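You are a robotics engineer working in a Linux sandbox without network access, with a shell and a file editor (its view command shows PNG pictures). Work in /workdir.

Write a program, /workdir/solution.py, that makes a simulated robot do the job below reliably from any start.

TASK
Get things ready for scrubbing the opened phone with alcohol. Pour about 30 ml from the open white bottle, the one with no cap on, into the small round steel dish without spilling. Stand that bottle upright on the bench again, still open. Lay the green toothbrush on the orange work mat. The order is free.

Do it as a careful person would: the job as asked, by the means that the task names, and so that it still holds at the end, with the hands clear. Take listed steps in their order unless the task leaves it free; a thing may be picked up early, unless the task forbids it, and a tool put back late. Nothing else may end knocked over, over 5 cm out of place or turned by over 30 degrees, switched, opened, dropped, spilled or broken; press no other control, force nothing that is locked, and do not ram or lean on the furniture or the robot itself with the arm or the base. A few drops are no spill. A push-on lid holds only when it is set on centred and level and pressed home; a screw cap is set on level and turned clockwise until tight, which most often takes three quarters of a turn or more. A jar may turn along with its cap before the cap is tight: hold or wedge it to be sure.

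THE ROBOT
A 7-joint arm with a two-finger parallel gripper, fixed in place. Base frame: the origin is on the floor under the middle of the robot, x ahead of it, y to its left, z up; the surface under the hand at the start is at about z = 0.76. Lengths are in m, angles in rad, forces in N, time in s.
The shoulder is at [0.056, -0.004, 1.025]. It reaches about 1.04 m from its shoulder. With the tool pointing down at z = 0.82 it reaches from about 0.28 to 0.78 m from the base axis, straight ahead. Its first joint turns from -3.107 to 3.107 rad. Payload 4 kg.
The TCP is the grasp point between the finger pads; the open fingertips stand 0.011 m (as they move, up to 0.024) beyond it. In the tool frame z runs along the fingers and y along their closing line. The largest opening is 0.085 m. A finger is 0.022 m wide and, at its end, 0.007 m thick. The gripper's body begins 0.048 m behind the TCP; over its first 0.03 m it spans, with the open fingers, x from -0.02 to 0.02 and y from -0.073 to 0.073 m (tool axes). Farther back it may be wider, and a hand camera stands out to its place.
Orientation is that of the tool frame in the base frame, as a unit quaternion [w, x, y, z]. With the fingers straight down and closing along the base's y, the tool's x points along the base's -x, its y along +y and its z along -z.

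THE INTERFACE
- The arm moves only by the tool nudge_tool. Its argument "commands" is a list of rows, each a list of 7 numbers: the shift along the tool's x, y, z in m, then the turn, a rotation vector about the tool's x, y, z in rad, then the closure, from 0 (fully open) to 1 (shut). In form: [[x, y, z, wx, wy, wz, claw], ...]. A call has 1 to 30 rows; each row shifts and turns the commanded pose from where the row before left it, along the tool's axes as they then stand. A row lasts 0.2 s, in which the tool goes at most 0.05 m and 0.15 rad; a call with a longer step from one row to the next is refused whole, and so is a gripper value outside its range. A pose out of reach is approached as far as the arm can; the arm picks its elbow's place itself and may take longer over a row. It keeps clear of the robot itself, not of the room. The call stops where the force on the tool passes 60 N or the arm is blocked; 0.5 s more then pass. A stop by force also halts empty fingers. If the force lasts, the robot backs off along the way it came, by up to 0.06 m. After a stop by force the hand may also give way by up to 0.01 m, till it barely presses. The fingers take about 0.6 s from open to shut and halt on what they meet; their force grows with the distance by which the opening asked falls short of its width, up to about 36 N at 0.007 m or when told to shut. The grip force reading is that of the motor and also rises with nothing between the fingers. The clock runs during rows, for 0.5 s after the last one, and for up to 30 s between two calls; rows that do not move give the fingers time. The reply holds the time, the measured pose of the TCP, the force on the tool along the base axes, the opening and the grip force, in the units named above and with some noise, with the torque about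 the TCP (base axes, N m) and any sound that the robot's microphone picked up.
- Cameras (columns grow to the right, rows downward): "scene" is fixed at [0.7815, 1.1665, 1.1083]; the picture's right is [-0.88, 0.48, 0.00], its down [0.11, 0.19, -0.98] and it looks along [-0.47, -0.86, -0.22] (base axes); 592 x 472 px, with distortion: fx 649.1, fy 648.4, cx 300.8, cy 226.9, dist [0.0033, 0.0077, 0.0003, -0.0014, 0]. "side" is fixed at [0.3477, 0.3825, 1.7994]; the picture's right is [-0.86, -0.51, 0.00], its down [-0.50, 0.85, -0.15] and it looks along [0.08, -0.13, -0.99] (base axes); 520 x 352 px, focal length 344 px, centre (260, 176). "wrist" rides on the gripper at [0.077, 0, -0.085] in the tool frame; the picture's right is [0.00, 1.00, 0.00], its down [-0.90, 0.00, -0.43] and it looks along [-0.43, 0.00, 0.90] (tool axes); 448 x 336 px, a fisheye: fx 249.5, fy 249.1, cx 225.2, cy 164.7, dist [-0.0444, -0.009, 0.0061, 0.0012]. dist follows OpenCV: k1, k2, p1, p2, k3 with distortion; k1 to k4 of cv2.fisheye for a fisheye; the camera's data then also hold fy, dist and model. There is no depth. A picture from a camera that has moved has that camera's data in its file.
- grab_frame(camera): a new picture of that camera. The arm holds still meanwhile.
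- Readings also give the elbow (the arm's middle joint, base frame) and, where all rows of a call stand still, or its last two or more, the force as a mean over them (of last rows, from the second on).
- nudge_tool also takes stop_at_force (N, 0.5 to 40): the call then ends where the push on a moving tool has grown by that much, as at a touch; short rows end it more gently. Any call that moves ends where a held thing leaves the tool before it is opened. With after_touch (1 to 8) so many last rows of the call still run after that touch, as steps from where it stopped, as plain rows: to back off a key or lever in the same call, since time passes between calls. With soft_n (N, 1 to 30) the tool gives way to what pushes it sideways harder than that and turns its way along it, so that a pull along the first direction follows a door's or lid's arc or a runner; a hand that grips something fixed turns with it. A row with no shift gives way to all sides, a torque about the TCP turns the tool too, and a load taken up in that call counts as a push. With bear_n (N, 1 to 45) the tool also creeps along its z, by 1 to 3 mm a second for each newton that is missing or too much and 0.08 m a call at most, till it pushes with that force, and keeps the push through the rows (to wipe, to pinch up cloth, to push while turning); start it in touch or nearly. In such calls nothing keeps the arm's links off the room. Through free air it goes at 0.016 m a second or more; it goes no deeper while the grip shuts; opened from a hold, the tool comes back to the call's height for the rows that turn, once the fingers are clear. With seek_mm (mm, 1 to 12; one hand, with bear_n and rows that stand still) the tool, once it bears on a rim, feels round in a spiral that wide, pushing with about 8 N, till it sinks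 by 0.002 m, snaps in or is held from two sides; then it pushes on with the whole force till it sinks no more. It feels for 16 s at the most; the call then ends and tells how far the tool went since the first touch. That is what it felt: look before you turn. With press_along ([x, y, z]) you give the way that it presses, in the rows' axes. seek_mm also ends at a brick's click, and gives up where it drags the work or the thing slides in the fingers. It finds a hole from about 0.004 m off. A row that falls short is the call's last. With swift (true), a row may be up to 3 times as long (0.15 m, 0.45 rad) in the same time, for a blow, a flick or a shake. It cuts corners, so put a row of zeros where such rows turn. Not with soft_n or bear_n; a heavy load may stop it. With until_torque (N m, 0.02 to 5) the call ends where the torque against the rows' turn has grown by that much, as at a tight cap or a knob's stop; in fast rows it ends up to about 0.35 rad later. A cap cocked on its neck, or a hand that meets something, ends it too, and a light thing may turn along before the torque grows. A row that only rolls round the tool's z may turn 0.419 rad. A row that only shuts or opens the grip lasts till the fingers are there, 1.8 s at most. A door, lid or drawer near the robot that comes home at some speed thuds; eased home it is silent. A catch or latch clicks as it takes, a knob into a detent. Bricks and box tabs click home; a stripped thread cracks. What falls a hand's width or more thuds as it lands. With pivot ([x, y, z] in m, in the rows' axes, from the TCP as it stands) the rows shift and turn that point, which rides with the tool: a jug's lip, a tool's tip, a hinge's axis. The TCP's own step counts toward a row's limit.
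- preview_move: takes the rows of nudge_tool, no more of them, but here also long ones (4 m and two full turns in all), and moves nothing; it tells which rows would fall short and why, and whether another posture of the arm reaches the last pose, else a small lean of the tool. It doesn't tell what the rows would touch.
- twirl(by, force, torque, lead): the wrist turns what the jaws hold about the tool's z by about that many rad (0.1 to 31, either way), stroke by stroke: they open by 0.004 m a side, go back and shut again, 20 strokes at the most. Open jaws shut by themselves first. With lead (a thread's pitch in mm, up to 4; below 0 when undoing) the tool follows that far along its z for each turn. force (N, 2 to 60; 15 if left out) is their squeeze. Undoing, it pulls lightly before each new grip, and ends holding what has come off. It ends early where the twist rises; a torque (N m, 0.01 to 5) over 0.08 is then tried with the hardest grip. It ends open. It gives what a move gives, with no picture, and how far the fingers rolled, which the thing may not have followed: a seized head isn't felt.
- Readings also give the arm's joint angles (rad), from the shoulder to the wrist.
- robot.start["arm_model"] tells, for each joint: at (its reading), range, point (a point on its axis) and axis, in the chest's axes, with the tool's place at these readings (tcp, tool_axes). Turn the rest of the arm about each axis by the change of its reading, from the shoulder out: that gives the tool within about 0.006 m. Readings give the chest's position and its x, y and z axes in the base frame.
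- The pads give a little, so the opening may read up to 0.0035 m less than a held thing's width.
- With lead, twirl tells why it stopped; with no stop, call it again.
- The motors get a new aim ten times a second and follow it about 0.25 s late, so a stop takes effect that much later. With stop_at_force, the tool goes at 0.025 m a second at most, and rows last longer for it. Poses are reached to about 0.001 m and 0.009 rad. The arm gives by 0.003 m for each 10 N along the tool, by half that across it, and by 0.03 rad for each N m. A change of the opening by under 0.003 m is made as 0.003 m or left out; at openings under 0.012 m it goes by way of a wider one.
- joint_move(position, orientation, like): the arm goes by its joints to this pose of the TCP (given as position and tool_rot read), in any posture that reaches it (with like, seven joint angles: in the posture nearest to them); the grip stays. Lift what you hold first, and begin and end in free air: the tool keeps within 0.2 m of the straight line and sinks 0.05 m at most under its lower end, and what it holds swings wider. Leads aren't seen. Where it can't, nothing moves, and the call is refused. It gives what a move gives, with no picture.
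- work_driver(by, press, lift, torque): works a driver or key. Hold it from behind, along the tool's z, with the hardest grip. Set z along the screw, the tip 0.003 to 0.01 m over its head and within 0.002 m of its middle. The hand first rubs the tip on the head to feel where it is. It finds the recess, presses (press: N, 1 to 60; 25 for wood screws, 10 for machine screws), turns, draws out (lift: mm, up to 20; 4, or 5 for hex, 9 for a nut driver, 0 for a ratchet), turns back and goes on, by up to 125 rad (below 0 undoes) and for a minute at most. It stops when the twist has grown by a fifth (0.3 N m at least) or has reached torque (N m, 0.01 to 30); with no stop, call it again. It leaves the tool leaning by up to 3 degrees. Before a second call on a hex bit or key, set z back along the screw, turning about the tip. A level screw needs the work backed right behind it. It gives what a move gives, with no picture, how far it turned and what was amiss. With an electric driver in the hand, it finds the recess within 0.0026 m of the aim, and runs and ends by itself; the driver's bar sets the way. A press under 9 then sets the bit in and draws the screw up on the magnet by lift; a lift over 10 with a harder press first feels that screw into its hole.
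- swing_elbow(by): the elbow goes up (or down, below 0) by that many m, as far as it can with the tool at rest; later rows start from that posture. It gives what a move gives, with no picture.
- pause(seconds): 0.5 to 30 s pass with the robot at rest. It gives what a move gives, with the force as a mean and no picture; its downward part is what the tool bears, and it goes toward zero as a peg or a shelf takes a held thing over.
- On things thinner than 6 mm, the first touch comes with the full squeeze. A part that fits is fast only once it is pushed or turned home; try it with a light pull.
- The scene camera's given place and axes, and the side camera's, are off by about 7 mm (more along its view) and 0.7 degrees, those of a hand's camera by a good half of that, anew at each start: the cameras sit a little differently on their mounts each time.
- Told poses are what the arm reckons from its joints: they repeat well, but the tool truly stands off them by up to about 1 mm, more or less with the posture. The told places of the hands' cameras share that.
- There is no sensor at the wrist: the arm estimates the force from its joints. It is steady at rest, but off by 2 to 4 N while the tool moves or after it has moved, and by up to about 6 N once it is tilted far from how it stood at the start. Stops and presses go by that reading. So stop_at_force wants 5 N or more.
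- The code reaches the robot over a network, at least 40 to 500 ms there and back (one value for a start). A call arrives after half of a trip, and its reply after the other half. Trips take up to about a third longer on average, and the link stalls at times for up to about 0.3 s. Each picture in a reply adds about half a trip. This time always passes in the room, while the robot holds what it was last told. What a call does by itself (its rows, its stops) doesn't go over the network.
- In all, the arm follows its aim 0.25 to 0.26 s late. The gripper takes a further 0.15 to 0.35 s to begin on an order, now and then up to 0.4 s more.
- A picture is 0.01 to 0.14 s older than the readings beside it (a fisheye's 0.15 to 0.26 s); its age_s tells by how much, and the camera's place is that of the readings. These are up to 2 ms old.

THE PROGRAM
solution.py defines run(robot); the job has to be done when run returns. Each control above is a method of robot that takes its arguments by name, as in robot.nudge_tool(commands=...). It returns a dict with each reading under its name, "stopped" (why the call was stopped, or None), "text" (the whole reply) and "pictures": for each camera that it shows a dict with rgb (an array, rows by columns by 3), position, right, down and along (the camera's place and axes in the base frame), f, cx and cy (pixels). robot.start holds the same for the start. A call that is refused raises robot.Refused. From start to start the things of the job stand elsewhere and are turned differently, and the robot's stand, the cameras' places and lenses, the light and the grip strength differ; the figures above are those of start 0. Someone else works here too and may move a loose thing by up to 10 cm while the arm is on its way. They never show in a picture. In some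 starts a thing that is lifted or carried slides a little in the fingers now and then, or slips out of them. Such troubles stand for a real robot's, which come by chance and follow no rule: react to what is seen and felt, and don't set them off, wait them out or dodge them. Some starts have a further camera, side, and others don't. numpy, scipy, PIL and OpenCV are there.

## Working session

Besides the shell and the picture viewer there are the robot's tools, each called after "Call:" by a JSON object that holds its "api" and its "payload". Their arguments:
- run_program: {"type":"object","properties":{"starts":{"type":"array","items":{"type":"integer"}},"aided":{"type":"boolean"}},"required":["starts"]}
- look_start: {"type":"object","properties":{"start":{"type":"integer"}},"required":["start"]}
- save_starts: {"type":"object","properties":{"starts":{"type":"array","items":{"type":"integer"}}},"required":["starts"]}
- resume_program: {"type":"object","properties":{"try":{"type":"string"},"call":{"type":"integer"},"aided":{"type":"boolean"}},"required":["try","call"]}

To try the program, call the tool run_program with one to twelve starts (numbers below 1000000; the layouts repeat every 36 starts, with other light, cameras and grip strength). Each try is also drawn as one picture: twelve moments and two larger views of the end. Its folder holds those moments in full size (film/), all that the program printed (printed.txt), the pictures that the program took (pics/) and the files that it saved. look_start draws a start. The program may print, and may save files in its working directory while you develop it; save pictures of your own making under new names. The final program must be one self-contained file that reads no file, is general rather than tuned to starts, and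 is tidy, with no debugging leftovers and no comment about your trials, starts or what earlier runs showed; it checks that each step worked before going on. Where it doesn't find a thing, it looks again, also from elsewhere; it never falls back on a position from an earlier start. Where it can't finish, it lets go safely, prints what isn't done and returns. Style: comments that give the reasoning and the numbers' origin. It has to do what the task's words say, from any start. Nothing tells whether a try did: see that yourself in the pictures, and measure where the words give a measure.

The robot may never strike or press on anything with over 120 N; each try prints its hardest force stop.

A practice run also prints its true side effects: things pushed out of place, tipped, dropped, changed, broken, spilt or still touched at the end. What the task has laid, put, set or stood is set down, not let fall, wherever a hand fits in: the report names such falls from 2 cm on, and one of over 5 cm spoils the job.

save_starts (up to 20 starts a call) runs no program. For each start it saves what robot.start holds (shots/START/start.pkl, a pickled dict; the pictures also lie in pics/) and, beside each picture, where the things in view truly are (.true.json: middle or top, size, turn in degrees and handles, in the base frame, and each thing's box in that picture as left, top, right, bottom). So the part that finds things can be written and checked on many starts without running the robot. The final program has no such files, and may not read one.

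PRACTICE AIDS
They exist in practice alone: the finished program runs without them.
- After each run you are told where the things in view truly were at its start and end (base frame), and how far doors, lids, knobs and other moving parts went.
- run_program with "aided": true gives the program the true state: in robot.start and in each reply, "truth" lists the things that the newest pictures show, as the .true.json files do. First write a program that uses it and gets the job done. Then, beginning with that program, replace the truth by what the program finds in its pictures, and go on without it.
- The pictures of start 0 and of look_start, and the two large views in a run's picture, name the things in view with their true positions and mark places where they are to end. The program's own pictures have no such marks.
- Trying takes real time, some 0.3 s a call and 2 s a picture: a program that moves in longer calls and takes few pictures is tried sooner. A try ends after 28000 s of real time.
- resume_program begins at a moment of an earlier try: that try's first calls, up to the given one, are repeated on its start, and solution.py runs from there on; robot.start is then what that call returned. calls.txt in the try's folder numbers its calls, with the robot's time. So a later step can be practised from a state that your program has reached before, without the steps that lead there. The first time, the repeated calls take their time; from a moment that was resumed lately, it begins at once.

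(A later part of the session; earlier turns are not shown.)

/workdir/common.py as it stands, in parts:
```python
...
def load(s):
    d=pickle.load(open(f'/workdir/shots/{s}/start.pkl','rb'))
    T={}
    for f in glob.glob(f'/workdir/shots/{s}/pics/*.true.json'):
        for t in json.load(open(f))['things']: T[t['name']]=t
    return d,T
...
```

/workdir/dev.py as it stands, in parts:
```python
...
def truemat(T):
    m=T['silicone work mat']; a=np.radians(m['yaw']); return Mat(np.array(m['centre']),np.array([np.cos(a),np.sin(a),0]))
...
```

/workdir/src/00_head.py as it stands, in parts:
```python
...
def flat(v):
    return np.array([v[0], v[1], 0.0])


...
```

```bash
cd /workdir && cat src/22_round.py src/24_stereo.py src/30_arm.py
```

```text
DBG=[]
# ---------------------------------------------------------------- the bottle and the dish

def ring_mean(weights, grid, inner, outer, sector=None):
    """At each cell, the mean weight between two radii round it, all round or in one twelfth of the circle."""
    reach = int(outer / grid.step) + 1
    y, x = np.mgrid[-reach:reach + 1, -reach:reach + 1] * grid.step
    kernel = (np.hypot(x, y) >= inner) & (np.hypot(x, y) <= outer)
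    if sector is not None:
        kernel &= np.floor(np.arctan2(y, x) * 6 / np.pi) % 12 == sector
    return cv2.filter2D(weights, -1, kernel / kernel.sum(), borderType=cv2.BORDER_CONSTANT)


def peak(scores, grid, z):
    _, best, _, spot = cv2.minMaxLoc(scores)
    return grid.place(*spot, z), best


def greyness(rgb):
    """1 where a pixel has no colour, falling to 0 on the way to the wood's (0.53 in the sum of the tints)
    and as fast toward any other colour."""
    red, yellow, _ = tints(rgb)
    return np.clip((0.42 - np.maximum(np.abs(red + yellow), 2 * np.abs(red - yellow))) / 0.14, 0, 1)


def paleness(rgb):
    """Log of a pixel's weakest channel over the usual one in the picture's upper half, which is wood:
    about 0.6 for white things, 0 to 0.7 for the dish's floor, under -0.5 for black things."""
    weakest = np.log(cv2.GaussianBlur(rgb.min(2).astype(np.float32), (0, 0), 0.7) + 8)
    return weakest - np.median(weakest[:len(weakest) // 2])


def whiteness(rgb):
    return np.clip(paleness(rgb) / 0.4, 0, 1)


def find_dish(views, grid):
    """Centre of the dish's rim, or None: a grey disc of its size that ends all round, is not black
    like a phone or the jar's lid, nor white at its edge like the tray and the bottles."""
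    z, edge = BENCH_Z + DISH_HEIGHT, DISH_RADIUS + 0.001
    grey = evidence(views, grid, z, greyness)
    lit = evidence(views, grid, z, lambda rgb: np.clip(paleness(rgb) / 0.3 + 1.3, 0, 1))
    white = evidence(views, grid, z, lambda rgb: np.clip(paleness(rgb) / 0.3 - 1, 0, 1))
    steps = np.sort([ring_mean(grey, grid, edge - 0.006, edge, k) - ring_mean(grey, grid, edge, edge + 0.006, k)
                     for k in range(12)], 0)
    # The two poorest sectors are forgiven, for a neighbour or a finger in the way, and the best four ignored.
    scores = steps[2:8].mean(0) * ring_mean(grey * lit, grid, 0, 0.02) * (1 - ring_mean(white, grid, edge - 0.008, edge))
    rough, score = peak(scores, grid, z)
    DBG.append(scores)
    near = np.linalg.norm(grid.points(z) - rough, axis=-1) < 0.008
    return peak(steps.mean(0) * near, grid, z)[0] if score > 0.3 else None


def find_bottle(views, grid):
    """Centre of the open bottle's mouth, or None: an upright white body with a dark, colourless hole
    on top. The capped bottle is blue there."""
    top = BENCH_Z + BOTTLE_HEIGHT
    body = np.min([ring_mean(evidence(views, grid, BENCH_Z + h, whiteness), grid, 0.012, 0.022)
                   for h in (0.04, 0.06, SHOULDER_HEIGHT)], 0)
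    white = evidence(views, grid, top, whiteness)
    hole = evidence(views, grid, top, lambda rgb: (1 - whiteness(rgb)) * (tints(rgb)[0] > -0.3))
    scores = body * ring_mean(hole, grid, 0, 0.009) * ring_mean(white, grid, 0.011, NECK_RADIUS + 0.001)
    centre, score = peak(scores, grid, top)
    DBG.append(scores)
    return centre if score > 0.42 else None


def spokes(axis, count):
    """Unit vectors round an axis."""
    first = unit(np.cross(axis, np.eye(3)[np.argmin(np.abs(axis))]))
    angles = np.arange(count)[:, None] * 2 * np.pi / count
    return np.cos(angles) * first + np.sin(angles) * np.cross(axis, first)


def fit_mouth(view, guess, axis, across, along):
    """Centre of the bottle's rim in a close view, sought within `across` of the guess's axis and `along`
    up and down it; None if no rim is there. The rim's known size gives its distance."""
    grey = cv2.GaussianBlur(view.rgb.astype(np.float32).mean(2), (0, 0), 0.7)
    light = np.log(grey + 8)
    out = spokes(axis, 32)
    middle = NECK_RADIUS - WALL / 2

    def score(centres, blur):
        soft = cv2.GaussianBlur(light, (0, 0), blur)
        inside, rim, outside = (view.sample(centres[:, None] + r * out, soft)[0]
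                                for r in (middle - 0.002, middle, middle + 0.002))
        # The rim is brighter than the inside all round; behind it there may be something as white.
        return (np.tanh((rim - inside) / 0.15) + 0.5 * np.tanh((rim - outside) / 0.15)).mean(1)

    # The search runs along the line of sight in long steps, since distance only changes the rim's size.
    sight = (guess - view.at) / ((guess - view.at) @ axis)
    best = guess
    for span, rise, step, blur in ((across, along, 0.001, 1.2), (0.0012, 0.004, 0.0003, 0.5)):
        side = np.arange(-span, span + 1e-6, step)
        a, b, c = (m.reshape(-1, 1) for m in np.meshgrid(side, side, np.arange(-rise, rise + 1e-6, 4 * step)))
        centres = best + a * out[0] + b * out[8] + c * (axis if step == 0.001 else sight)
        centres = centres[(view.at - centres) @ axis > 0.012]
        scores = score(centres, blur)
        best = centres[scores.argmax()]
    if scores.max() < 0.6:
        return None

    out = spokes(axis, 72)
    offsets = np.linspace(-0.0007, 0.0007, 29)
    for _ in range(2):
        pixels, radii, weights = [], [], []
        for radius, sign in ((NECK_RADIUS - WALL, 1), (NECK_RADIUS, -1)):
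            profiles = view.sample(best + (radius + offsets)[:, None] * out[:, None], grey)[0]
            slopes = sign * ndimage.gaussian_filter1d(profiles, 2, axis=1, order=1, mode="nearest")
            peaks = slopes.argmax(1)
            pixels.append(view.project(best + (radius + offsets[peaks])[:, None] * out))
            radii.append(np.full(len(out), radius))
            weights.append(np.clip(slopes.max(1) / np.median(grey) / 0.005, 0, 1))
        rays, radii, weights = view.rays(np.concatenate(pixels)), np.concatenate(radii), np.concatenate(weights)

        def misses(centre):
            hits = view.at + rays * (((centre - view.at) @ axis) / (rays @ axis))[:, None]
            return weights * (np.linalg.norm(hits - centre, axis=1) - radii)

        best = least_squares(misses, best, loss="cauchy", f_scale=0.00015, x_scale=0.001).x
    return best


def liquid_level(view, mouth):
    """Height of the liquid over the standing bottle's foot, or None. Seen through the neck, the far inner
    wall is dark above the liquid's edge and about half as bright again below it."""
    heights = np.arange(0.004, SHOULDER_HEIGHT, 0.00025)
    away = unit(flat(mouth - view.at))
    angles = np.linspace(-0.7, 0.7, 71)[:, None]
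    arc = (BOTTLE_RADIUS - WALL) * (np.cos(angles) * away + np.sin(angles) * np.cross(UP, away))
    points = mouth + arc + (heights - BOTTLE_HEIGHT)[:, None, None] * UP
    seen = np.ones(points.shape[:2], bool)
    for z in (mouth[2], mouth[2] - NECK_LENGTH):
        crossing = view.at + (points - view.at) * ((z - view.at[2]) / (points[..., 2:] - view.at[2]))
        # A margin of 1.2 mm keeps the white neck's blur out.
        seen &= np.linalg.norm((crossing - mouth)[..., :2], axis=-1) < NECK_RADIUS - WALL - 0.0012
    wall = np.where(seen, view.sample(points, view.rgb.astype(np.float32).mean(2))[0], np.nan)
    # The fall in brightness over 3 mm of height; the median over the arc ignores drops on the wall.
    falls = wall[:-12] - wall[12:]
    rows = np.isfinite(falls).sum(1) >= 15
    if not rows.any():
        return None
    fall = np.zeros(len(falls))
    fall[rows] = np.nanmedian(falls[rows], axis=1) / np.nanmedian(wall)
    fall = ndimage.gaussian_filter1d(fall, 3)
    return heights[fall.argmax() + 6] if fall.max() > 0.08 else None


def millilitres(level):
    return 1e6 * np.pi * (BOTTLE_RADIUS - WALL) ** 2 * (level - WALL)
# ---------------------------------------------------------------- what stands in the way

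def raised_points(view, others):
    """Points of whatever stands on the bench, by stereo: for each pixel the height at which the
    other views agree best with it, kept where they agree well and clearly better than on the bench."""
    def window(image):
        return cv2.blur(image, (7, 7))

    def light(v):
        return np.log(cv2.GaussianBlur(v.rgb.astype(np.float32).mean(2), (0, 0), 0.8) + 8)

    pixels = np.stack(np.indices(view.rgb.shape[:2])[::-1], -1).astype(float)
    rays = view.rays(pixels)
    rays /= -np.minimum(rays[..., 2:], -0.2)
    own = light(view)
    mean = window(own)
    # The floor under the variances, (1 % of the brightness) squared, keeps blank patches from matching.
    spread = window(own * own) - mean * mean + 1e-4
    heights = BENCH_Z + np.arange(0, 0.17, 0.005)
    match = np.zeros((len(heights), *own.shape), np.float32)
    for other in others:
        image = light(other)
        for layer, z in zip(match, heights):
            seen, valid = other.sample(view.at + rays * (view.at[2] - z), image)
            seen_mean = window(seen)
            layer += valid * (window(own * seen) - mean * seen_mean) / len(others) \
                / np.sqrt(spread * (window(seen * seen) - seen_mean * seen_mean + 1e-4))
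    best = match.argmax(0)
    good = view.shows(pixels) & (match.max(0) > 0.85) & (match.max(0) > match[:2].max(0) + 0.1)
    good &= (best > 1) & (best < len(heights) - 1)
    # A true surface gives patches of like heights; chance matches are specks.
    good &= np.abs(best - cv2.medianBlur((best * good).astype(np.uint8), 5)) <= 1
    return (view.at + rays * (view.at[2] - heights[best])[..., None])[good]
# ---------------------------------------------------------------- the arm

def hand_axes(heading, pitch):
    """Tool axes with the fingers pointing `pitch` below level toward `heading`, closing sideways,
    the camera on top. Takes arrays too."""
    heading, pitch = np.broadcast_arrays(heading, pitch)
    level = np.stack([np.cos(heading), np.sin(heading), 0 * heading], -1)
    c, s = np.cos(pitch)[..., None], np.sin(pitch)[..., None]
    x, z = s * level + c * UP, c * level - s * UP
    return np.stack([x, np.cross(z, x), z], -1)


def between(start, end, count):
    """`count` poses (place, axes) on the straight way from one pose to another, the last one included."""
    spin = Rot.from_matrix(end[1] @ np.swapaxes(start[1], -1, -2)).as_rotvec()
    return [(start[0] + (end[0] - start[0]) * k, turn(spin * k) @ start[1]) for k in np.arange(1, count + 1) / count]


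class Chain:
    """The arm's kinematics from its told model, for many postures (n by 7) at once."""

    def __init__(self, start):
        model = start["arm_model"]
        chest, origin = np.array(start["chest axes"]).T, np.array(start["chest position"])
        self.told = np.array(model["at"])
        self.low, self.high = np.array(model["range"]).T
        self.points = np.array(model["point"]) @ chest.T + origin
        self.axes = unit(np.array(model["axis"]) @ chest.T)
        self.tcp = chest @ model["tcp"] + origin
        self.tool = Rot.from_matrix(chest @ np.array(model["tool_axes"]).T).as_matrix()

    def forward(self, q):
        """The TCP, the tool's axes, and each joint's point and axis."""
        rot, shift = np.tile(np.eye(3), (len(q), 1, 1)), np.zeros((len(q), 3))
        points, axes = [], []
        for point, axis, angle in zip(self.points, self.axes, (q - self.told).T):
            points.append(rot @ point + shift)
            axes.append(rot @ axis)
            rot = rot @ turn(np.outer(angle, axis))
            shift = points[-1] - rot @ point
        return rot @ self.tcp + shift, rot @ self.tool, np.stack(points, 1), np.stack(axes, 1)

    def follow(self, q, place, axes, rounds, swivel=None):
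        """Postures that reach the poses with the least joint motion, as nudge_tool's do, and what they
        miss by (m; a radian counts as the 0.3 m from wrist to TCP). `swivel` pins the third joint."""
        for _ in range(rounds + 1):
            tcp, tool, points, spins = self.forward(q)
            miss = np.c_[place - tcp, 0.3 * Rot.from_matrix(axes @ tool.transpose(0, 2, 1)).as_rotvec()]
            jacobian = np.concatenate([np.cross(spins, tcp[:, None] - points), 0.3 * spins], 2)
            if swivel is not None:
                jacobian[:, 2] = 0
            gram = jacobian.transpose(0, 2, 1) @ jacobian + 1e-4 * np.eye(6)
            step = (jacobian @ np.linalg.solve(gram, miss[..., None]))[..., 0]
            step /= np.maximum(1, np.abs(step).max(1, keepdims=True) / 0.4)
            q = np.clip(q + step, self.low, self.high)
        return q, np.linalg.norm(miss, axis=1)

    def posture(self, place, axes, swivel):
        """Elbow-up postures for the poses with the third joint at `swivel` and the wrist not turned over."""
        tcp, tool, points, _ = self.forward(self.told[None])
        shoulder, elbow, wrist = points[0, 1::2]
        upper, fore = np.linalg.norm(elbow - shoulder), np.linalg.norm(wrist - elbow)
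        to_wrist = place - np.linalg.norm(tcp - wrist) * axes[:, :, 2] - shoulder
        span = np.linalg.norm(to_wrist, axis=1)
        bend = np.arccos(np.clip((span ** 2 - upper ** 2 - fore ** 2) / (2 * upper * fore), -1, 1))
        lean = np.arccos(to_wrist[:, 2] / span) - np.arctan2(fore * np.sin(bend), upper + fore * np.cos(bend))
        # The first guess is the arm in the upright plane through its wrist; it is then swivelled in steps.
        q = np.zeros((len(place), 7))
        q[:, 0], q[:, 1], q[:, 3] = np.arctan2(to_wrist[:, 1], to_wrist[:, 0]), lean, bend
        q[:, 5] = np.arccos(axes[:, 2, 2]) - lean - bend
        for part in (0, 0.25, 0.5, 0.75, 1):
            q[:, 2] = part * np.asarray(swivel)
            q, miss = self.follow(q, place, axes, 8, swivel)
        over = np.abs(q[:, 4]) > np.pi / 2 + 0.3
        q[over, 4:] = (q[over, 4:] * [1, -1, 1] + [2 * np.pi, np.pi, 2 * np.pi]) % (2 * np.pi) - np.pi
        return q, miss


class Trouble(Exception):
    """A step that can't be done or didn't work."""


class Arm:
    """The robot's controls in terms of poses (place, axes) in the base frame."""

    def __init__(self, robot):
        self.robot = robot
        self.chain = Chain(robot.start)
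        self.reading = robot.start
        self.claw = 0.0
        self.mount = np.zeros(6)

    @property
    def pose(self):
        w, x, y, z = self.reading["tool_rot"]
        return np.array(self.reading["position"]), Rot.from_quat([x, y, z, w]).as_matrix()

    @property
    def joints(self):
        return np.array(self.reading["joint angles"])

    @property
    def gap(self):
        return self.reading["finger_gap"]

    def run_rows(self, poses, **options):
        """One row for each pose. Returns why the arm stopped early, or None."""
        place, axes = self.pose
        rows = []
        for to_place, to_axes in poses:
            rows.append([*(axes.T @ (to_place - place)).tolist(),
                         *Rot.from_matrix(axes.T @ to_axes).as_rotvec().tolist(), float(self.claw)])
            place, axes = to_place, to_axes
        for first in range(0, len(rows), 30):
            self.reading = self.robot.nudge_tool(commands=rows[first:first + 30], **options)
            if self.reading["stopped"]:
                return self.reading["stopped"]
        return None

    def way(self, poses, step):
        """Poses from the present one through the given ones, `step` m and 4 * `step` rad apart at most."""
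        rows, start = [], self.pose
        for end in poses:
            angle = Rot.from_matrix(start[1].T @ end[1]).magnitude()
            rows += between(start, end, int(max(np.linalg.norm(end[0] - start[0]), angle / 4) / step) + 1)
            start = end
        return rows

    def move(self, *poses, step=0.03):
        """Through the poses on straight lines, and check that the last one was reached."""
        self.check_arrival(poses[-1], self.run_rows(self.way(poses, step)))

    def check_arrival(self, pose, stopped):
        place, axes = self.pose
        # nudge_tool doesn't report a joint's limit; it just falls short.
        if stopped or np.linalg.norm(place - pose[0]) > 0.008 or Rot.from_matrix(axes.T @ pose[1]).magnitude() > 0.05:
            raise Trouble(f"the hand didn't get to {pose[0].round(3)} ({stopped or 'it fell short'})")

    def swing(self, pose, posture):
        """By the joints to a pose, in that posture."""
        x, y, z, w = Rot.from_matrix(pose[1]).as_quat().tolist()
        self.reading = self.robot.joint_move(position=pose[0].tolist(), orientation=[w, x, y, z], like=posture.tolist())
        self.check_arrival(pose, self.reading["stopped"])

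    def grip(self, claw):
        self.claw = claw
        self.reading = self.robot.nudge_tool(commands=[[0, 0, 0, 0, 0, 0, float(claw)]])

    def wait(self, seconds):
        self.reading = self.robot.pause(seconds=seconds)

    def look(self):
        """The hand camera's view. Its pictures are up to 0.26 s old, so the arm first comes to rest."""
        self.wait(0.5)
        return View(self.robot.grab_frame(camera="wrist")["pictures"]["wrist"], self.mount)
```

```bash
cd /workdir && cat x3.py rec.py dev.py common.py t_pics.py; cat x2.py xlib.py cfg.py
```

```text
def run(robot):
    arm=Arm(robot); pics=robot.start['pictures']
    mat=find_mat([View(pics['scene']),View(pics['wrist'])])
    def go(pose):
        q,miss=arm.chain.posture(pose[0][None],pose[1][None],0.0)
        arm.swing(pose,q[0])
    def station(r,a,z,h,p): return mat.place(r,a,z),hand_axes(mat.heading+np.radians(h),np.radians(p))
    place,axes=arm.pose
    right=(place-mat.centre)@mat.right
    if right<0.15:
        p1=place+(max(0.05,right)-right)*mat.right-0.02*mat.ahead
        arm.move((p1,axes),(mat.place(0.17,-0.1,max(place[2],1.06)),axes))
    go(station(.17,-.08,1.05,0,65)); arm.look()
    for st in [(.32,.02,1.0,-15,55),(.22,.12,1.0,55,50),(.11,.02,1.0,15,60)]:
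        pose=station(*st); go(pose); arm.look()
        for d in ([0,.035,0],[0.035,0,0]):
            arm.move((pose[0]+pose[1]@d,pose[1])); arm.look()
    T={}
    for n,k,r in robot.log:
        T.update({t['name']:t for t in r.get('truth',[])})
    B=np.array(T['alcohol refill bottle']['centre']); head=np.arctan2(B[1],B[0]-.06)+.1
    if (B-mat.centre)@mat.right<0.05: head=mat.heading+0.8
    R=hand_axes(head,np.radians(35)); G=flat(B)+UP*(.76+.07)
    go((G-.04*R[:,2]+.12*UP,R)); arm.look()
    arm.move((G-.04*R[:,2]+.02*UP,R)); arm.look()
    arm.move((G,R),step=.015); arm.look()
    arm.move((G-.01*UP,R),step=.015); arm.look()
    arm.move((G+.015*UP-.005*flat(R[:,2]),R),step=.015); arm.look()

import pickle as _pk, time as _tm
class _Rec:
    def __init__(s,r): s._r=r; s.start=r.start; s.Refused=r.Refused; s.log=[('start',{},r.start)]
    def __getattr__(s,n):
        def call(**k):
            try: r=getattr(s._r,n)(**k)
            except s._r.Refused as e:
                s.log.append((n,k,str(e))); raise
            s.log.append((n,k,r)); return r
        return call
_run=run
def run(robot):
    r=_Rec(robot)
    try: _run(r)
    finally: _pk.dump(r.log,open('log.pkl','wb'))
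import glob,pickle,json,time,sys
for f in sorted(glob.glob('/workdir/src/*.py')): exec(compile(open(f).read(),f,'exec'))
np.set_printoptions(precision=4,suppress=True,linewidth=170)
def runlog(name):
    return pickle.load(open(glob.glob(f'/workdir/runs/{name}')[0]+'/log.pkl','rb'))
def truths(r): return {t['name']:t for t in r['truth']}
def bframe(T):
    a=np.radians(T['repair bench']['yaw']); o=np.array([*T['repair bench']['top'][:2],0])
    return o,np.array([np.cos(a),np.sin(a),0]),np.array([-np.sin(a),np.cos(a),0])
def tile(ims,cols,out='/workdir/v/a.png'):
    H=max(i.shape[0] for i in ims);W=max(i.shape[1] for i in ims)
    ims=[i if i.ndim==3 else np.dstack([i]*3) for i in ims]
    ims=[cv2.copyMakeBorder(np.clip(i,0,255).astype(np.uint8),0,H-i.shape[0],0,W-i.shape[1],0) for i in ims]
    while len(ims)%cols: ims.append(np.zeros_like(ims[0]))
    cv2.imwrite(out,np.vstack([np.hstack(ims[i:i+cols]) for i in range(0,len(ims),cols)])[...,::-1])
S6=[1,2,3,6,8,13,15,17,22,26,28,38]
S9=[0,4,6,7,9,14,16,21,25,38]
def grabs(log): return [r for n,k,r in log if n=='grab_frame' and k['camera']=='wrist']
def wpics(log): return [r['pictures']['wrist'] for r in grabs(log)]
def alltruth(log):
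    T={}
    for n,k,r in log:
        if isinstance(r,dict):
            for t in r.get('truth',[]): T.setdefault(t['name'],t)
    return T
def truemat(T):
    m=T['silicone work mat']; a=np.radians(m['yaw']); return Mat(np.array(m['centre']),np.array([np.cos(a),np.sin(a),0]))
def plot(curves,title='',size=(500,260),xt=10):
    im=np.full((size[1],size[0],3),255,np.uint8)
    X=np.concatenate([np.asarray(c[0],float) for c in curves]); Y=np.concatenate([np.ma.filled(np.ma.asarray(c[1],float),np.nan) for c in curves])
    x0,x1,y0,y1=np.nanmin(X),np.nanmax(X),np.nanmin(Y),np.nanmax(Y)
    fx=lambda x:(x-x0)/(x1-x0)*(size[0]-20)+10; fy=lambda y:size[1]-20-(y-y0)/(y1-y0+1e-9)*(size[1]-40)
    for t in np.arange(np.ceil(x0/xt)*xt,x1,xt):
        cv2.line(im,(int(fx(t)),0),(int(fx(t)),size[1]),(220,220,220)); cv2.putText(im,'%g'%t,(int(fx(t)),size[1]-4),0,.4,(0,0,0))
    for c,col in zip(curves,itertools.cycle([(200,0,0),(0,150,0),(0,0,220),(200,120,0),(150,0,150),(0,150,150)])):
        y=np.ma.filled(np.ma.asarray(c[1],float),np.nan); ok=np.isfinite(y)
        if ok.any(): cv2.polylines(im,[np.c_[fx(np.asarray(c[0])[ok]),fy(y[ok])].astype(np.int32)],False,col,1,cv2.LINE_AA)
    cv2.putText(im,f'{title} [{y0:.3g},{y1:.3g}]',(10,14),0,.5,(0,0,0)); return im
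import pickle,json,glob,numpy as np,cv2
def load(s):
    d=pickle.load(open(f'/workdir/shots/{s}/start.pkl','rb'))
    T={}
    for f in glob.glob(f'/workdir/shots/{s}/pics/*.true.json'):
        for t in json.load(open(f))['things']: T[t['name']]=t
    return d,T
def project(c,P):
    P=np.asarray(P,float); q=P-np.asarray(c['position'])
    x=q@np.asarray(c['right']);y=q@np.asarray(c['down']);z=q@np.asarray(c['along'])
    fy=c.get('fy',c['f'])
    if c.get('model')=='fisheye':
        r=np.hypot(x,y)+1e-12; th=np.arctan2(r,z); k=c['dist']; t2=th*th
        td=th*(1+t2*(k[0]+t2*(k[1]+t2*(k[2]+t2*k[3]))))
        return np.stack([c['f']*td*x/r+c['cx'],fy*td*y/r+c['cy']],-1)
    z=np.maximum(z,1e-6);a=x/z;b=y/z
    if 'dist' in c:
        k1,k2,p1,p2,k3=c['dist'];r2=a*a+b*b;g=1+r2*(k1+r2*(k2+r2*k3))
        a,b=a*g+2*p1*a*b+p2*(r2+2*a*a),b*g+p1*(r2+2*b*b)+2*p2*a*b
    return np.stack([c['f']*a+c['cx'],fy*b+c['cy']],-1)
def benchframe(T):
    a=np.radians(T['repair bench']['yaw']); o=np.array(T['repair bench']['top'][:2])
    return o,np.array([np.cos(a),np.sin(a)]),np.array([-np.sin(a),np.cos(a)])
import sys,glob,cv2,numpy as np
# run cam cols scale [from to step]
run,cam,cols,sc=sys.argv[1],sys.argv[2],int(sys.argv[3]),float(sys.argv[4])
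fs=sorted(glob.glob(glob.glob(f'/workdir/runs/{run}*')[0]+f'/pics/*_{cam}.png'))
if len(sys.argv)>5:
    if ',' in sys.argv[5]: fs=[fs[int(i)] for i in sys.argv[5].split(',') if i]
    else: fs=fs[slice(*map(int,sys.argv[5:]))]
ims=[]
for f in fs:
    im=cv2.imread(f); im=cv2.resize(im,None,fx=sc,fy=sc,interpolation=cv2.INTER_CUBIC if sc>1 else cv2.INTER_AREA)
    cv2.putText(im,f.split('/')[-1][:3],(5,22),0,0.7,(0,255,255),2); ims.append(im)
while len(ims)%cols: ims.append(np.zeros_like(ims[0]))
cv2.imwrite('/workdir/v/a.png',np.vstack([np.hstack(ims[i:i+cols]) for i in range(0,len(ims),cols)]))
def run(robot):
    a=A(robot); a.claw=1.0
    try:
        B=np.array([0.597,0.477,0.867]); D=np.array([0.516,0.574,0.771])
        a.rec('p',robot.pause(seconds=1.5)); a.grab()
        p0,R0=a.p,a.R
        mouth=R0.T@(np.array([B[0],B[1],0.925])-p0); up=R0.T@[0,0,1]
        head=np.arctan2(R0[1,2],R0[0,2]); Rb=toolR(head,np.radians(35))
        def pose(th):
            th=np.radians(th)
            c=(np.cos(th)-np.sin(np.radians(35))**2)/np.cos(np.radians(35))**2
            R=Rb@Rot.from_rotvec([0,0,-np.arccos(np.clip(c,-1,1))]).as_matrix()
            ax=R@up; d=np.array([ax[0],ax[1],0]); d=d/np.linalg.norm(d) if th>0.1 else -Rb[:,1]
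            dn=d*np.cos(th)-np.array([0,0,np.sin(th)])
            z=max(0.76+0.025+0.115*np.cos(th)+0.014*np.sin(th),0.783+0.025)
            L=np.array([D[0],D[1],z])+LIP*d
            return L-0.013*dn-R@mouth,R
        for k,(top,hold) in enumerate(PROFS):
            a.move(pose(0)[0]+[0,0,.02],pose(0)[1],v=0.015)
            a.path([pose(d) for d in np.arange(4,top-20,4)]+[pose(top-20)],'pre'); a.rec('p',robot.pause(seconds=1))
            prof=[top-16,top-12,top-8,top-4]+[top]*(hold+1)+[top-4.5,top-9,top-13.5,top-18]
            a.path([pose(d) for d in prof],'pour'); a.rec('p',robot.pause(seconds=0.5))
            a.path([pose(d) for d in np.r_[np.arange(top-22,0,-4),0]]); a.move(p0,R0,v=0.015); a.rec('p',robot.pause(seconds=2)); a.grab(); a.grab('scene')
        a.move(p0-[0,0,.05],R0,v=0.008); a.rec('p',robot.pause(seconds=1)); a.grab(); a.grip(0); a.move(a.p-0.08*R0[:,2]); a.move(a.p+[0,0,.1])
        for hd,pt,dist in((0.3,65,0.13),(0.3,35,0.15)):
            R=toolR(head+hd,np.radians(pt)); al=R@[-0.43,0,0.9]
            a.move(D-(dist+0.07)*al-R@[0.077,0,-0.085]-R@[0.03,0,0],R); a.rec('p',robot.pause(seconds=0.5)); a.grab()
    finally:
        a.save()
import numpy as np, pickle, time
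from scipy.spatial.transform import Rotation as Rot, Slerp
def quatR(q): return Rot.from_quat([q[1],q[2],q[3],q[0]]).as_matrix()
def toolR(head,down,roll=0.0):
    z=np.array([np.cos(head)*np.cos(down),np.sin(head)*np.cos(down),-np.sin(down)])
    x=np.array([np.cos(head)*np.sin(down),np.sin(head)*np.sin(down),np.cos(down)])
    return np.stack([x,np.cross(z,x),z],1)@Rot.from_rotvec([0,0,roll]).as_matrix()
VERB=False
class A:
    def __init__(s,robot):
        s.r=robot; s.last=robot.start; s.claw=0.0; s.log=[]
    @property
    def p(s): return np.array(s.last['position'])
    @property
    def R(s): return quatR(s.last['tool_rot'])
    def rec(s,tag,r):
        s.log.append((tag,r)); s.last=r if 'position' in r else s.last
        if VERB: print(tag,r.get('clock'),r.get('position'),'F',r.get('contact_force'),'T',r.get('torque'),'gap',r.get('finger_gap'),r.get('grip_force'),r.get('joint angles'),r.get('stopped'),list(r.get('pictures',{})))
        return r
    def path(s,poses,tag='path',**kw):
        p,R=s.p,s.R; rows=[]
        for P,Q in poses:
            rows.append([*map(float,R.T@(P-p)),*map(float,Rot.from_matrix(R.T@Q).as_rotvec()),s.claw]); p,R=P,Q
        for i in range(0,len(rows),30):
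            r=s.rec(tag,s.r.nudge_tool(commands=rows[i:i+30],**kw))
            if r['stopped']: break
        return r
    def move(s,P,Q=None,v=0.03,w=0.1,tag='move',**kw):
        p,R=s.p,s.R; P=np.array(P,float); Q=R if Q is None else Q
        rv=Rot.from_matrix(R.T@Q).as_rotvec()
        n=int(max(1,np.ceil(np.linalg.norm(P-p)/v),np.ceil(np.linalg.norm(rv)/w)))
        return s.path([(p+(P-p)*k/n,R@Rot.from_rotvec(rv*k/n).as_matrix()) for k in range(1,n+1)],tag,**kw)
    def grip(s,c):
        s.claw=c; return s.rec('grip',s.r.nudge_tool(commands=[[0,0,0,0,0,0,c]]))
    def grab(s,cam='wrist'):
        r=s.r.grab_frame(camera=cam); s.log.append(('grab',r)); return r
    def save(s): pickle.dump([('start',s.r.start)]+s.log,open('log.pkl','wb'))
class Kin:
    def __init__(s,start):
        m=start['arm_model']; s.at=np.array(m['at']); s.rng=np.array(m['range'])
        C=np.array(start['chest axes']).T; c=np.array(start['chest position'])
        s.pt=np.array(m['point'])@C.T+c; s.ax=np.array(m['axis'])@C.T; s.ax/=np.linalg.norm(s.ax,axis=1)[:,None]
        s.tcp=C@np.array(m['tcp'])+c; s.R0=Rot.from_matrix(C@np.array(m['tool_axes']).T).as_matrix()
    def fk(s,q):
        Rs=Rot.from_rotvec(s.ax*(np.array(q)-s.at)[:,None]).as_matrix()
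        R=np.eye(3);t=np.zeros(3);P=[];Ax=[]
        for i in range(7):
            P.append(R@s.pt[i]+t);Ax.append(R@s.ax[i])
            t=t+R@(s.pt[i]-Rs[i]@s.pt[i]);R=R@Rs[i]
        return R@s.tcp+t,R@s.R0,np.array(P),np.array(Ax)
    def ik(s,p,R,q0,rest=None,it=60):
        q=np.array(q0,float)
        for _ in range(it):
            pp,RR,P,Ax=s.fk(q)
            e=np.r_[p-pp,0.3*Rot.from_matrix(R@RR.T).as_rotvec()]
            J=np.vstack([np.cross(Ax,pp-P).T,0.3*Ax.T])
            Ji=J.T@np.linalg.inv(J@J.T+1e-4*np.eye(6))
            dq=Ji@e
            if rest is not None:
                g=np.zeros(7);g[2]=0.5*(rest-q[2]); dq+=(np.eye(7)-np.linalg.pinv(J)@J)@g
            dq*=min(1,0.4/np.abs(dq).max())
            q=np.clip(q+dq,s.rng[:,0],s.rng[:,1])
            if np.abs(dq).max()<1e-4:break
        return q,np.linalg.norm(e)
def Rquat(R):
    q=Rot.from_matrix(R).as_quat(); return [float(q[3]),*map(float,q[:3])]
LIP=-0.006; PROFS=[(90,5),(91,12)]
```

```bash
cd /workdir && cat x4.py x1.py; ls runs; python - <<'E'
from common import *
d,T=load(0)
for k,t in T.items(): print(k,{a:b for a,b in t.items() if a not in('name','box')})
print(d.keys()); print(d['text'][:600])
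E
```

```text
def run(robot):
    arm=Arm(robot); pics=robot.start['pictures']
    T={t['name']:t for t in robot.start['truth']}; m=T['silicone work mat']; a=np.radians(m['yaw']); mat=Mat(np.array(m['centre']),np.array([np.cos(a),np.sin(a),0]))
    def go(pose):
        q,miss=arm.chain.posture(pose[0][None],pose[1][None],0.0)
        arm.swing(pose,q[0])
    def station(r,a,z,h,p): return mat.place(r,a,z),hand_axes(mat.heading+np.radians(h),np.radians(p))
    go(station(.17,-.08,1.05,0,65))
    for st in [(.08,-.13,1.15,80,15),(.06,-.02,1.04,85,15),(.05,.08,1.04,90,25),(.05,.06,.89,80,10),(.06,.16,.95,100,20),(.05,-.05,.93,50,20)]:
        pose=station(*st); go(pose); arm.look()
        for d in ([0,.025,0],[0.025,0,0]):
            arm.move((pose[0]+pose[1]@d,pose[1])); arm.look()
def run(robot):
    a=A(robot); k=Kin(robot.start)
    try:
        T={t['name']:t for t in robot.start['truth']}
        ya=np.radians(T['repair bench']['yaw']); o=np.array([*T['repair bench']['top'][:2],0]); u=np.array([np.cos(ya),np.sin(ya),0]); v=np.array([-np.sin(ya),np.cos(ya),0])
        def pose(U,V,z,h,p): return o+U*u+V*v+[0,0,z],toolR(ya+np.pi/2+np.radians(h),np.radians(p))
        U0=(a.p-o)@u
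        if U0<-0.1:
            a.move(a.p+u*0.12-0.02*v); a.move(np.r_[pose(-0.05,-0.36,0,0,0)[0][:2],max(a.p[2],1.06)])
        views=[(0,-.34,1.06,0,65),(.10,-.28,1.02,15,55),(.08,-.14,1,10,55),(-.10,-.14,1,15,55),(-.12,-.28,1,10,55),(-.05,-.25,1,45,35),(-.02,-.15,1.05,50,30),(0,-.22,1,0,45)]
        P,R=pose(*views[0]); head=np.arctan2(P[1],P[0]-.06)
        q,e=k.ik(P,R,[head-.4,.4,-.7,1.7,0,.7,0],-0.7)
        a.rec('jm',robot.joint_move(position=P.tolist(),orientation=Rquat(R),like=q.tolist())); a.grab()
        for w in views[1:]:
            a.move(*pose(*w),v=0.04,w=0.12); r=a.grab()
        T.update({t['name']:t for t in r['truth']})
        B=np.array(T['alcohol refill bottle']['centre'])
        head=np.arctan2(B[1],B[0]-.06)+0.1
        R=toolR(head,np.radians(40)); G=np.array([B[0],B[1],0.76+0.05])
        a.move(G-0.08*R[:,2]+[0,0,.08],R); a.grab()
        a.move(G-0.08*R[:,2],R); r=a.grab()
        T.update({t['name']:t for t in r['truth']})
        B2=np.array(T['alcohol refill bottle']['centre'])
        if np.linalg.norm(B2-B)>0.003: print('moved',B,B2); return
        r=a.move(G,R,v=0.015); a.grab()
        r=a.grip(1.0); a.grab()
        r=a.move(G+[0,0,.05],R,v=0.01); a.grab()
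    finally:
        a.save()
003_start0
004_start0
005_start0
006_start1
006_start13
006_start15
006_start17
006_start2
006_start22
006_start26
006_start28
006_start3
006_start38
006_start6
006_start8
007_start0
008_start0
009_start0
009_start14
009_start16
009_start21
009_start25
009_start38
009_start4
009_start6
009_start7
009_start9
010_start0
011_start0
012_start0
013_start0
alcohol refill bottle {'centre': [0.597, 0.478, 0.817], 'size': [0.054, 0.054, 0.115], 'yaw': 101.0, 'tilt': 0, 'foot_top_z': [0.76, 0.875]}
steel dish {'centre': [0.516, 0.574, 0.771], 'size': [0.068, 0.066, 0.023], 'yaw': 35.0, 'tilt': 0, 'foot_top_z': [0.76, 0.783]}
repair bench {'top': [0.63, 0.572, 0.76], 'size': [1.318, 0.79], 'yaw': -45.0}
cleaning toothbrush {'centre': [0.409, 0.407, 0.766], 'size': [0.185, 0.016, 0.01], 'yaw': -109.0, 'tilt': 1, 'foot_top_z': [0.76, 0.772]}
silicone work mat {'centre': [0.285, 0.52, 0.761], 'size': [0.257, 0.207, 0.002], 'yaw': -47.0, 'tilt': 0, 'foot_top_z': [0.76, 0.762]}
bath start button {'centre': [0.614, -0.034, 0.81], 'handles': [[0.614, -0.034, 0.811]], 'moves': 'slides', 'axis': [0.0, 0.0, -1.0], 'now': -0.0, 'shut_open': [0.0, 0.002]}
small display {'centre': [0.526, 0.112, 0.761], 'size': [0.048, 0.063, 0.003], 'yaw': -44.0, 'tilt': 0, 'foot_top_z': [0.76, 0.763]}
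bath lid {'centre': [0.694, -0.064, 0.848], 'handles': [[0.648, -0.019, 0.848]], 'moves': 'turns', 'axis': [0.71, 0.71, 0.0], 'pivot': [0.738, -0.109, 0.847], 'now': -0.0, 'shut_open': [0.0, 100.0]}
large data plug {'centre': [0.447, -0.1, 0.763], 'size': [0.036, 0.014, 0.007], 'yaw': -45.0, 'tilt': 0, 'foot_top_z': [0.76, 0.767]}
booster button {'centre': [0.479, -0.192, 0.784], 'handles': [[0.479, -0.192, 0.785]], 'moves': 'slides', 'axis': [0.0, 0.0, -1.0], 'now': -0.0, 'shut_open': [0.0, 0.002]}
small data plug {'centre': [0.386, -0.161, 0.763], 'size': [0.036, 0.014, 0.007], 'yaw': -45.0, 'tilt': 0, 'foot_top_z': [0.76, 0.767]}
ultrasonic bath {'centre': [0.68, -0.051, 0.802], 'size': [0.162, 0.156, 0.085], 'yaw': -135.0, 'tilt': 0, 'foot_top_z': [0.76, 0.845]}
heating plate dial {'centre': [0.735, 0.107, 0.821], 'handles': [[0.735, 0.107, 0.822]], 'moves': 'turns', 'axis': [0.0, 0.0, -1.0], 'pivot': [0.735, 0.107, 0.812], 'now': 0.0, 'shut_open': [0.0, 180.0]}
battery booster {'centre': [0.534, -0.201, 0.774], 'size': [0.105, 0.15, 0.028], 'yaw': -135.0, 'tilt': 0, 'foot_top_z': [0.76, 0.788]}
black data lead {'centre': [0.318, -0.031, 0.715], 'corners': [[0.435, -0.088, 0.762], [0.318, 0.027, 0.737], [0.259, -0.031, 0.737], [0.374, -0.149, 0.762]], 'top_z': 0.767}
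button phone board {'centre': [0.495, 0.273, 0.768], 'size': [0.052, 0.126, 0.004], 'yaw': -51.0, 'tilt': 0, 'foot_top_z': [0.766, 0.77]}
dict_keys(['stopped', 'text', 'clock', 'position', 'tool_rot', 'contact_force', 'torque', 'finger_gap', 'grip_force', 'joint angles', 'elbow', 'chest position', 'chest axes', 'pictures', 'arm_model'])
clock: 0.0
position: [0.4598, 0.0227, 1.0867]
tool_rot: [0.001, -0.001, 1.0, 0.0]
contact_force: [0.0, 0.0, 0.0]
torque: [0.0, 0.0, 0.0]
finger_gap: 0.0853
grip_force: 0.2
joint angles: [-0.794, 0.656, -1.587, 1.461, 0.661, 1.667, 2.421]
elbow: [0.228, -0.188, 1.3619]
chest position: [-0.0001, -0.0, 1.0248]
chest axes: [[1.0, 0.0004, 0.0], [-0.0004, 1.0, 0.0], [0.0, 0.0, 1.0]]
```

View /workdir/start0/pics/000_scene.png

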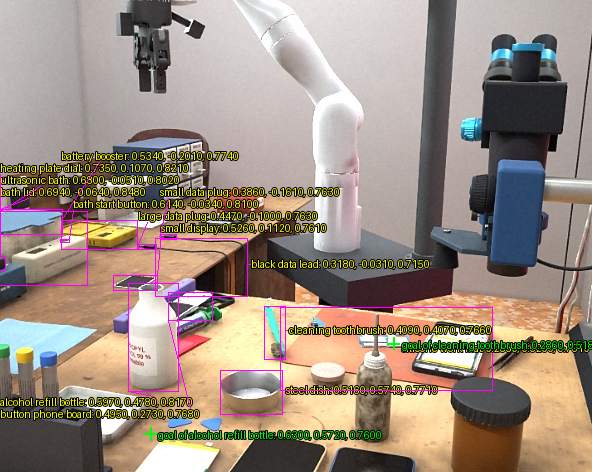

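```bash
cd /workdir && cat > t_l2.py <<'E'
from dev import *
from common import load
for s in range(36):
    d,T=load(s)
    if 'silicone work mat' not in T: print(s,'nomat'); continue
    m=truemat(T)
    def uv(n):
        if n not in T: return '   --  --   '
        c=flat(T[n]['centre'])-m.centre; return '%6.3f %6.3f'%(c@m.right,c@m.ahead)
    sh=-m.centre
    by=T.get('cleaning toothbrush',{}).get('yaw',np.nan)-np.degrees(m.heading)+90
    print('%2d'%s,'robot %6.3f %6.3f'%(sh@m.right,sh@m.ahead),'hd %4.0f'%np.degrees(m.heading),'| B',uv('alcohol refill bottle'),'| D',uv('steel dish'),'| T',uv('cleaning toothbrush'),'%4.0f'%by, 'side' in d['pictures'])
names=set()
for s in range(36): names|=set(load(s)[1])
print(sorted(names))
E
python t_l2.py
```

```text
 0 robot  0.186 -0.563 hd   43 | B  0.244  0.200 | D  0.118  0.206 | T  0.167  0.014  -62 True
 1 robot  0.134 -0.515 hd   43 | B  0.190  0.191 | D  0.070  0.210 | T  0.167  0.014  -62 True
 2 robot  0.080 -0.417 hd   43 | B  0.248  0.204 | D  0.058  0.203 | T  0.167  0.014  -62 True
 3 robot  0.182 -0.463 hd   43 | B  0.320  0.199 | D  0.059  0.202 | T  0.158  0.039  -67 True
 4 robot  0.132 -0.465 hd   43 | B  0.219  0.204 | D  0.102  0.206 | T  0.167  0.014  -62 True
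 5 robot  0.084 -0.517 hd   43 | B  0.276  0.217 | D  0.066  0.210 | T  0.167  0.013  -62 True
 6 robot  0.034 -0.518 hd   43 | B  0.262  0.212 | D  0.058  0.203 | T  0.166  0.014  -62 True
 7 robot  0.134 -0.515 hd  -47 | B -0.048  0.146 | D  0.059  0.204 | T  0.167  0.014  298 True
 8 robot  0.138 -0.615 hd   43 | B  0.146  0.155 | D  0.059  0.202 | T  0.167  0.014  -62 True
 9 robot  0.182 -0.463 hd   43 | B  0.232  0.198 | D  0.058  0.203 | T  0.167  0.013  -62 True
10 robot  0.186 -0.563 hd   43 | B  0.264  0.204 | D  0.122  0.210 | T  0.177 -0.019  -53 True
11 robot  0.132 -0.465 hd   43 | B  0.137  0.199 | D  0.058  0.203 | T  0.166  0.014  -62 True
12 robot  0.134 -0.515 hd   43 | B  0.337  0.191 | D  0.078  0.211 | T  0.167  0.014  -62 True
13 robot  0.182 -0.463 hd   43 | B  0.172  0.187 | D  0.066  0.208 | T  0.176  0.019  -54 True
14 robot  0.137 -0.615 hd   -2 | B  0.207  0.211 | D  0.058  0.203 | T  0.167  0.014  -62 True
15 robot  0.082 -0.466 hd   43 | B  0.352  0.212 | D -0.047  0.145 | T  0.167  0.014  -62 True
16 robot  0.036 -0.568 hd   43 | B  0.194  0.217 | D  0.059  0.203 | T  0.167  0.014  -62 True
17 robot  0.087 -0.616 hd   43 | B  0.256  0.199 | D  0.059  0.204 | T  0.166  0.014  -62 True
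18 robot  0.186 -0.563 hd   43 | B  0.224  0.208 | D  0.061  0.212 | T  0.167  0.014  -62 True
19 robot  0.183 -0.513 hd   43 | B  0.158  0.201 | D  0.058  0.203 | T  0.167  0.014  -62 True
20 robot  0.134 -0.515 hd   43 | B  0.189  0.179 | D  0.049  0.214 | T  0.167  0.014  -62 True
21 robot  0.134 -0.515 hd   43 | B  0.202  0.192 | D -0.017  0.150 | T  0.167  0.014  -62 True
22 robot  0.084 -0.517 hd   43 | B  0.352  0.244 | D  0.059  0.202 | T  0.167  0.013  -62 True
23 robot  0.086 -0.567 hd   43 | B  0.266  0.187 | D  0.058  0.203 | T  0.159 -0.028  -68 True
24 robot  0.080 -0.417 hd   43 | B  0.224  0.205 | D  0.089  0.207 | T  0.167  0.014  -62 True
25 robot  0.138 -0.615 hd   43 | B  0.174  0.140 | D  0.059  0.202 | T  0.167  0.014  -62 True
26 robot -0.018 -0.470 hd   43 | B  0.154  0.212 | D -0.034  0.152 | T  0.166  0.014  -62 True
27 robot  0.082 -0.466 hd   43 | B  0.264  0.194 | D  0.068  0.212 | T  0.167  0.014  -62 True
28 robot  0.087 -0.617 hd   43 | B  0.165  0.185 | D  0.058  0.203 | T  0.167  0.013  -62 True
29 robot  0.138 -0.615 hd   43 | B  0.192  0.181 | D  0.059  0.202 | T  0.167  0.014  -62 True
30 robot  0.132 -0.465 hd   43 | B  0.187  0.205 | D  0.058  0.203 | T  0.166  0.014  -62 True
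31 robot  0.132 -0.465 hd   43 | B  0.146  0.183 | D  0.059  0.202 | T  0.167  0.014  -62 True
32 robot  0.132 -0.465 hd   43 | B  0.207  0.183 | D -0.028  0.152 | T  0.167  0.014  -62 True
33 robot  0.183 -0.513 hd   43 | B  0.338  0.200 | D  0.136  0.172 | T  0.159  0.034  -64 True
34 robot  0.084 -0.517 hd   43 | B  0.167  0.147 | D  0.059  0.202 | T  0.149 -0.022  -78 True
35 robot  0.186 -0.563 hd   43 | B  0.188  0.181 | D  0.059  0.203 | T  0.167  0.014  -62 True
['alcohol refill bottle', 'bath lid', 'bath start button', 'battery booster', 'black data lead', 'booster button', 'bottle cap', 'button phone board', 'button phone housing', 'charging board', 'cleaning toothbrush', 'cotton scrap', 'cream charging lead', 'cream usb plug', 'flux syringe', 'foam gasket', 'focus knob', 'heating plate button', 'heating plate dial', 'large data plug', 'long white charging lead', 'microscope boom', 'microscope head', 'opened phone', 'phone battery', 'phone main board', 'plastic opening wedge', 'red charging lead', 'red usb plug', 'repair bench', 'ring light lead', 'screen cloth', 'short white charging lead', 'silicone work mat', 'small data plug', 'small display', 'solder paste tin', 'spout cap', 'sprung vice jaw', 'steel dish', 'syringe plunger', 'tin lid', 'ultrasonic bath', 'white usb plug', 'zoom knob']
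```

```bash
cd /workdir && python t_pics.py 009_start21 wrist 3 0.8 0,1,4,7,10,11,
```

```text
(no output)
```

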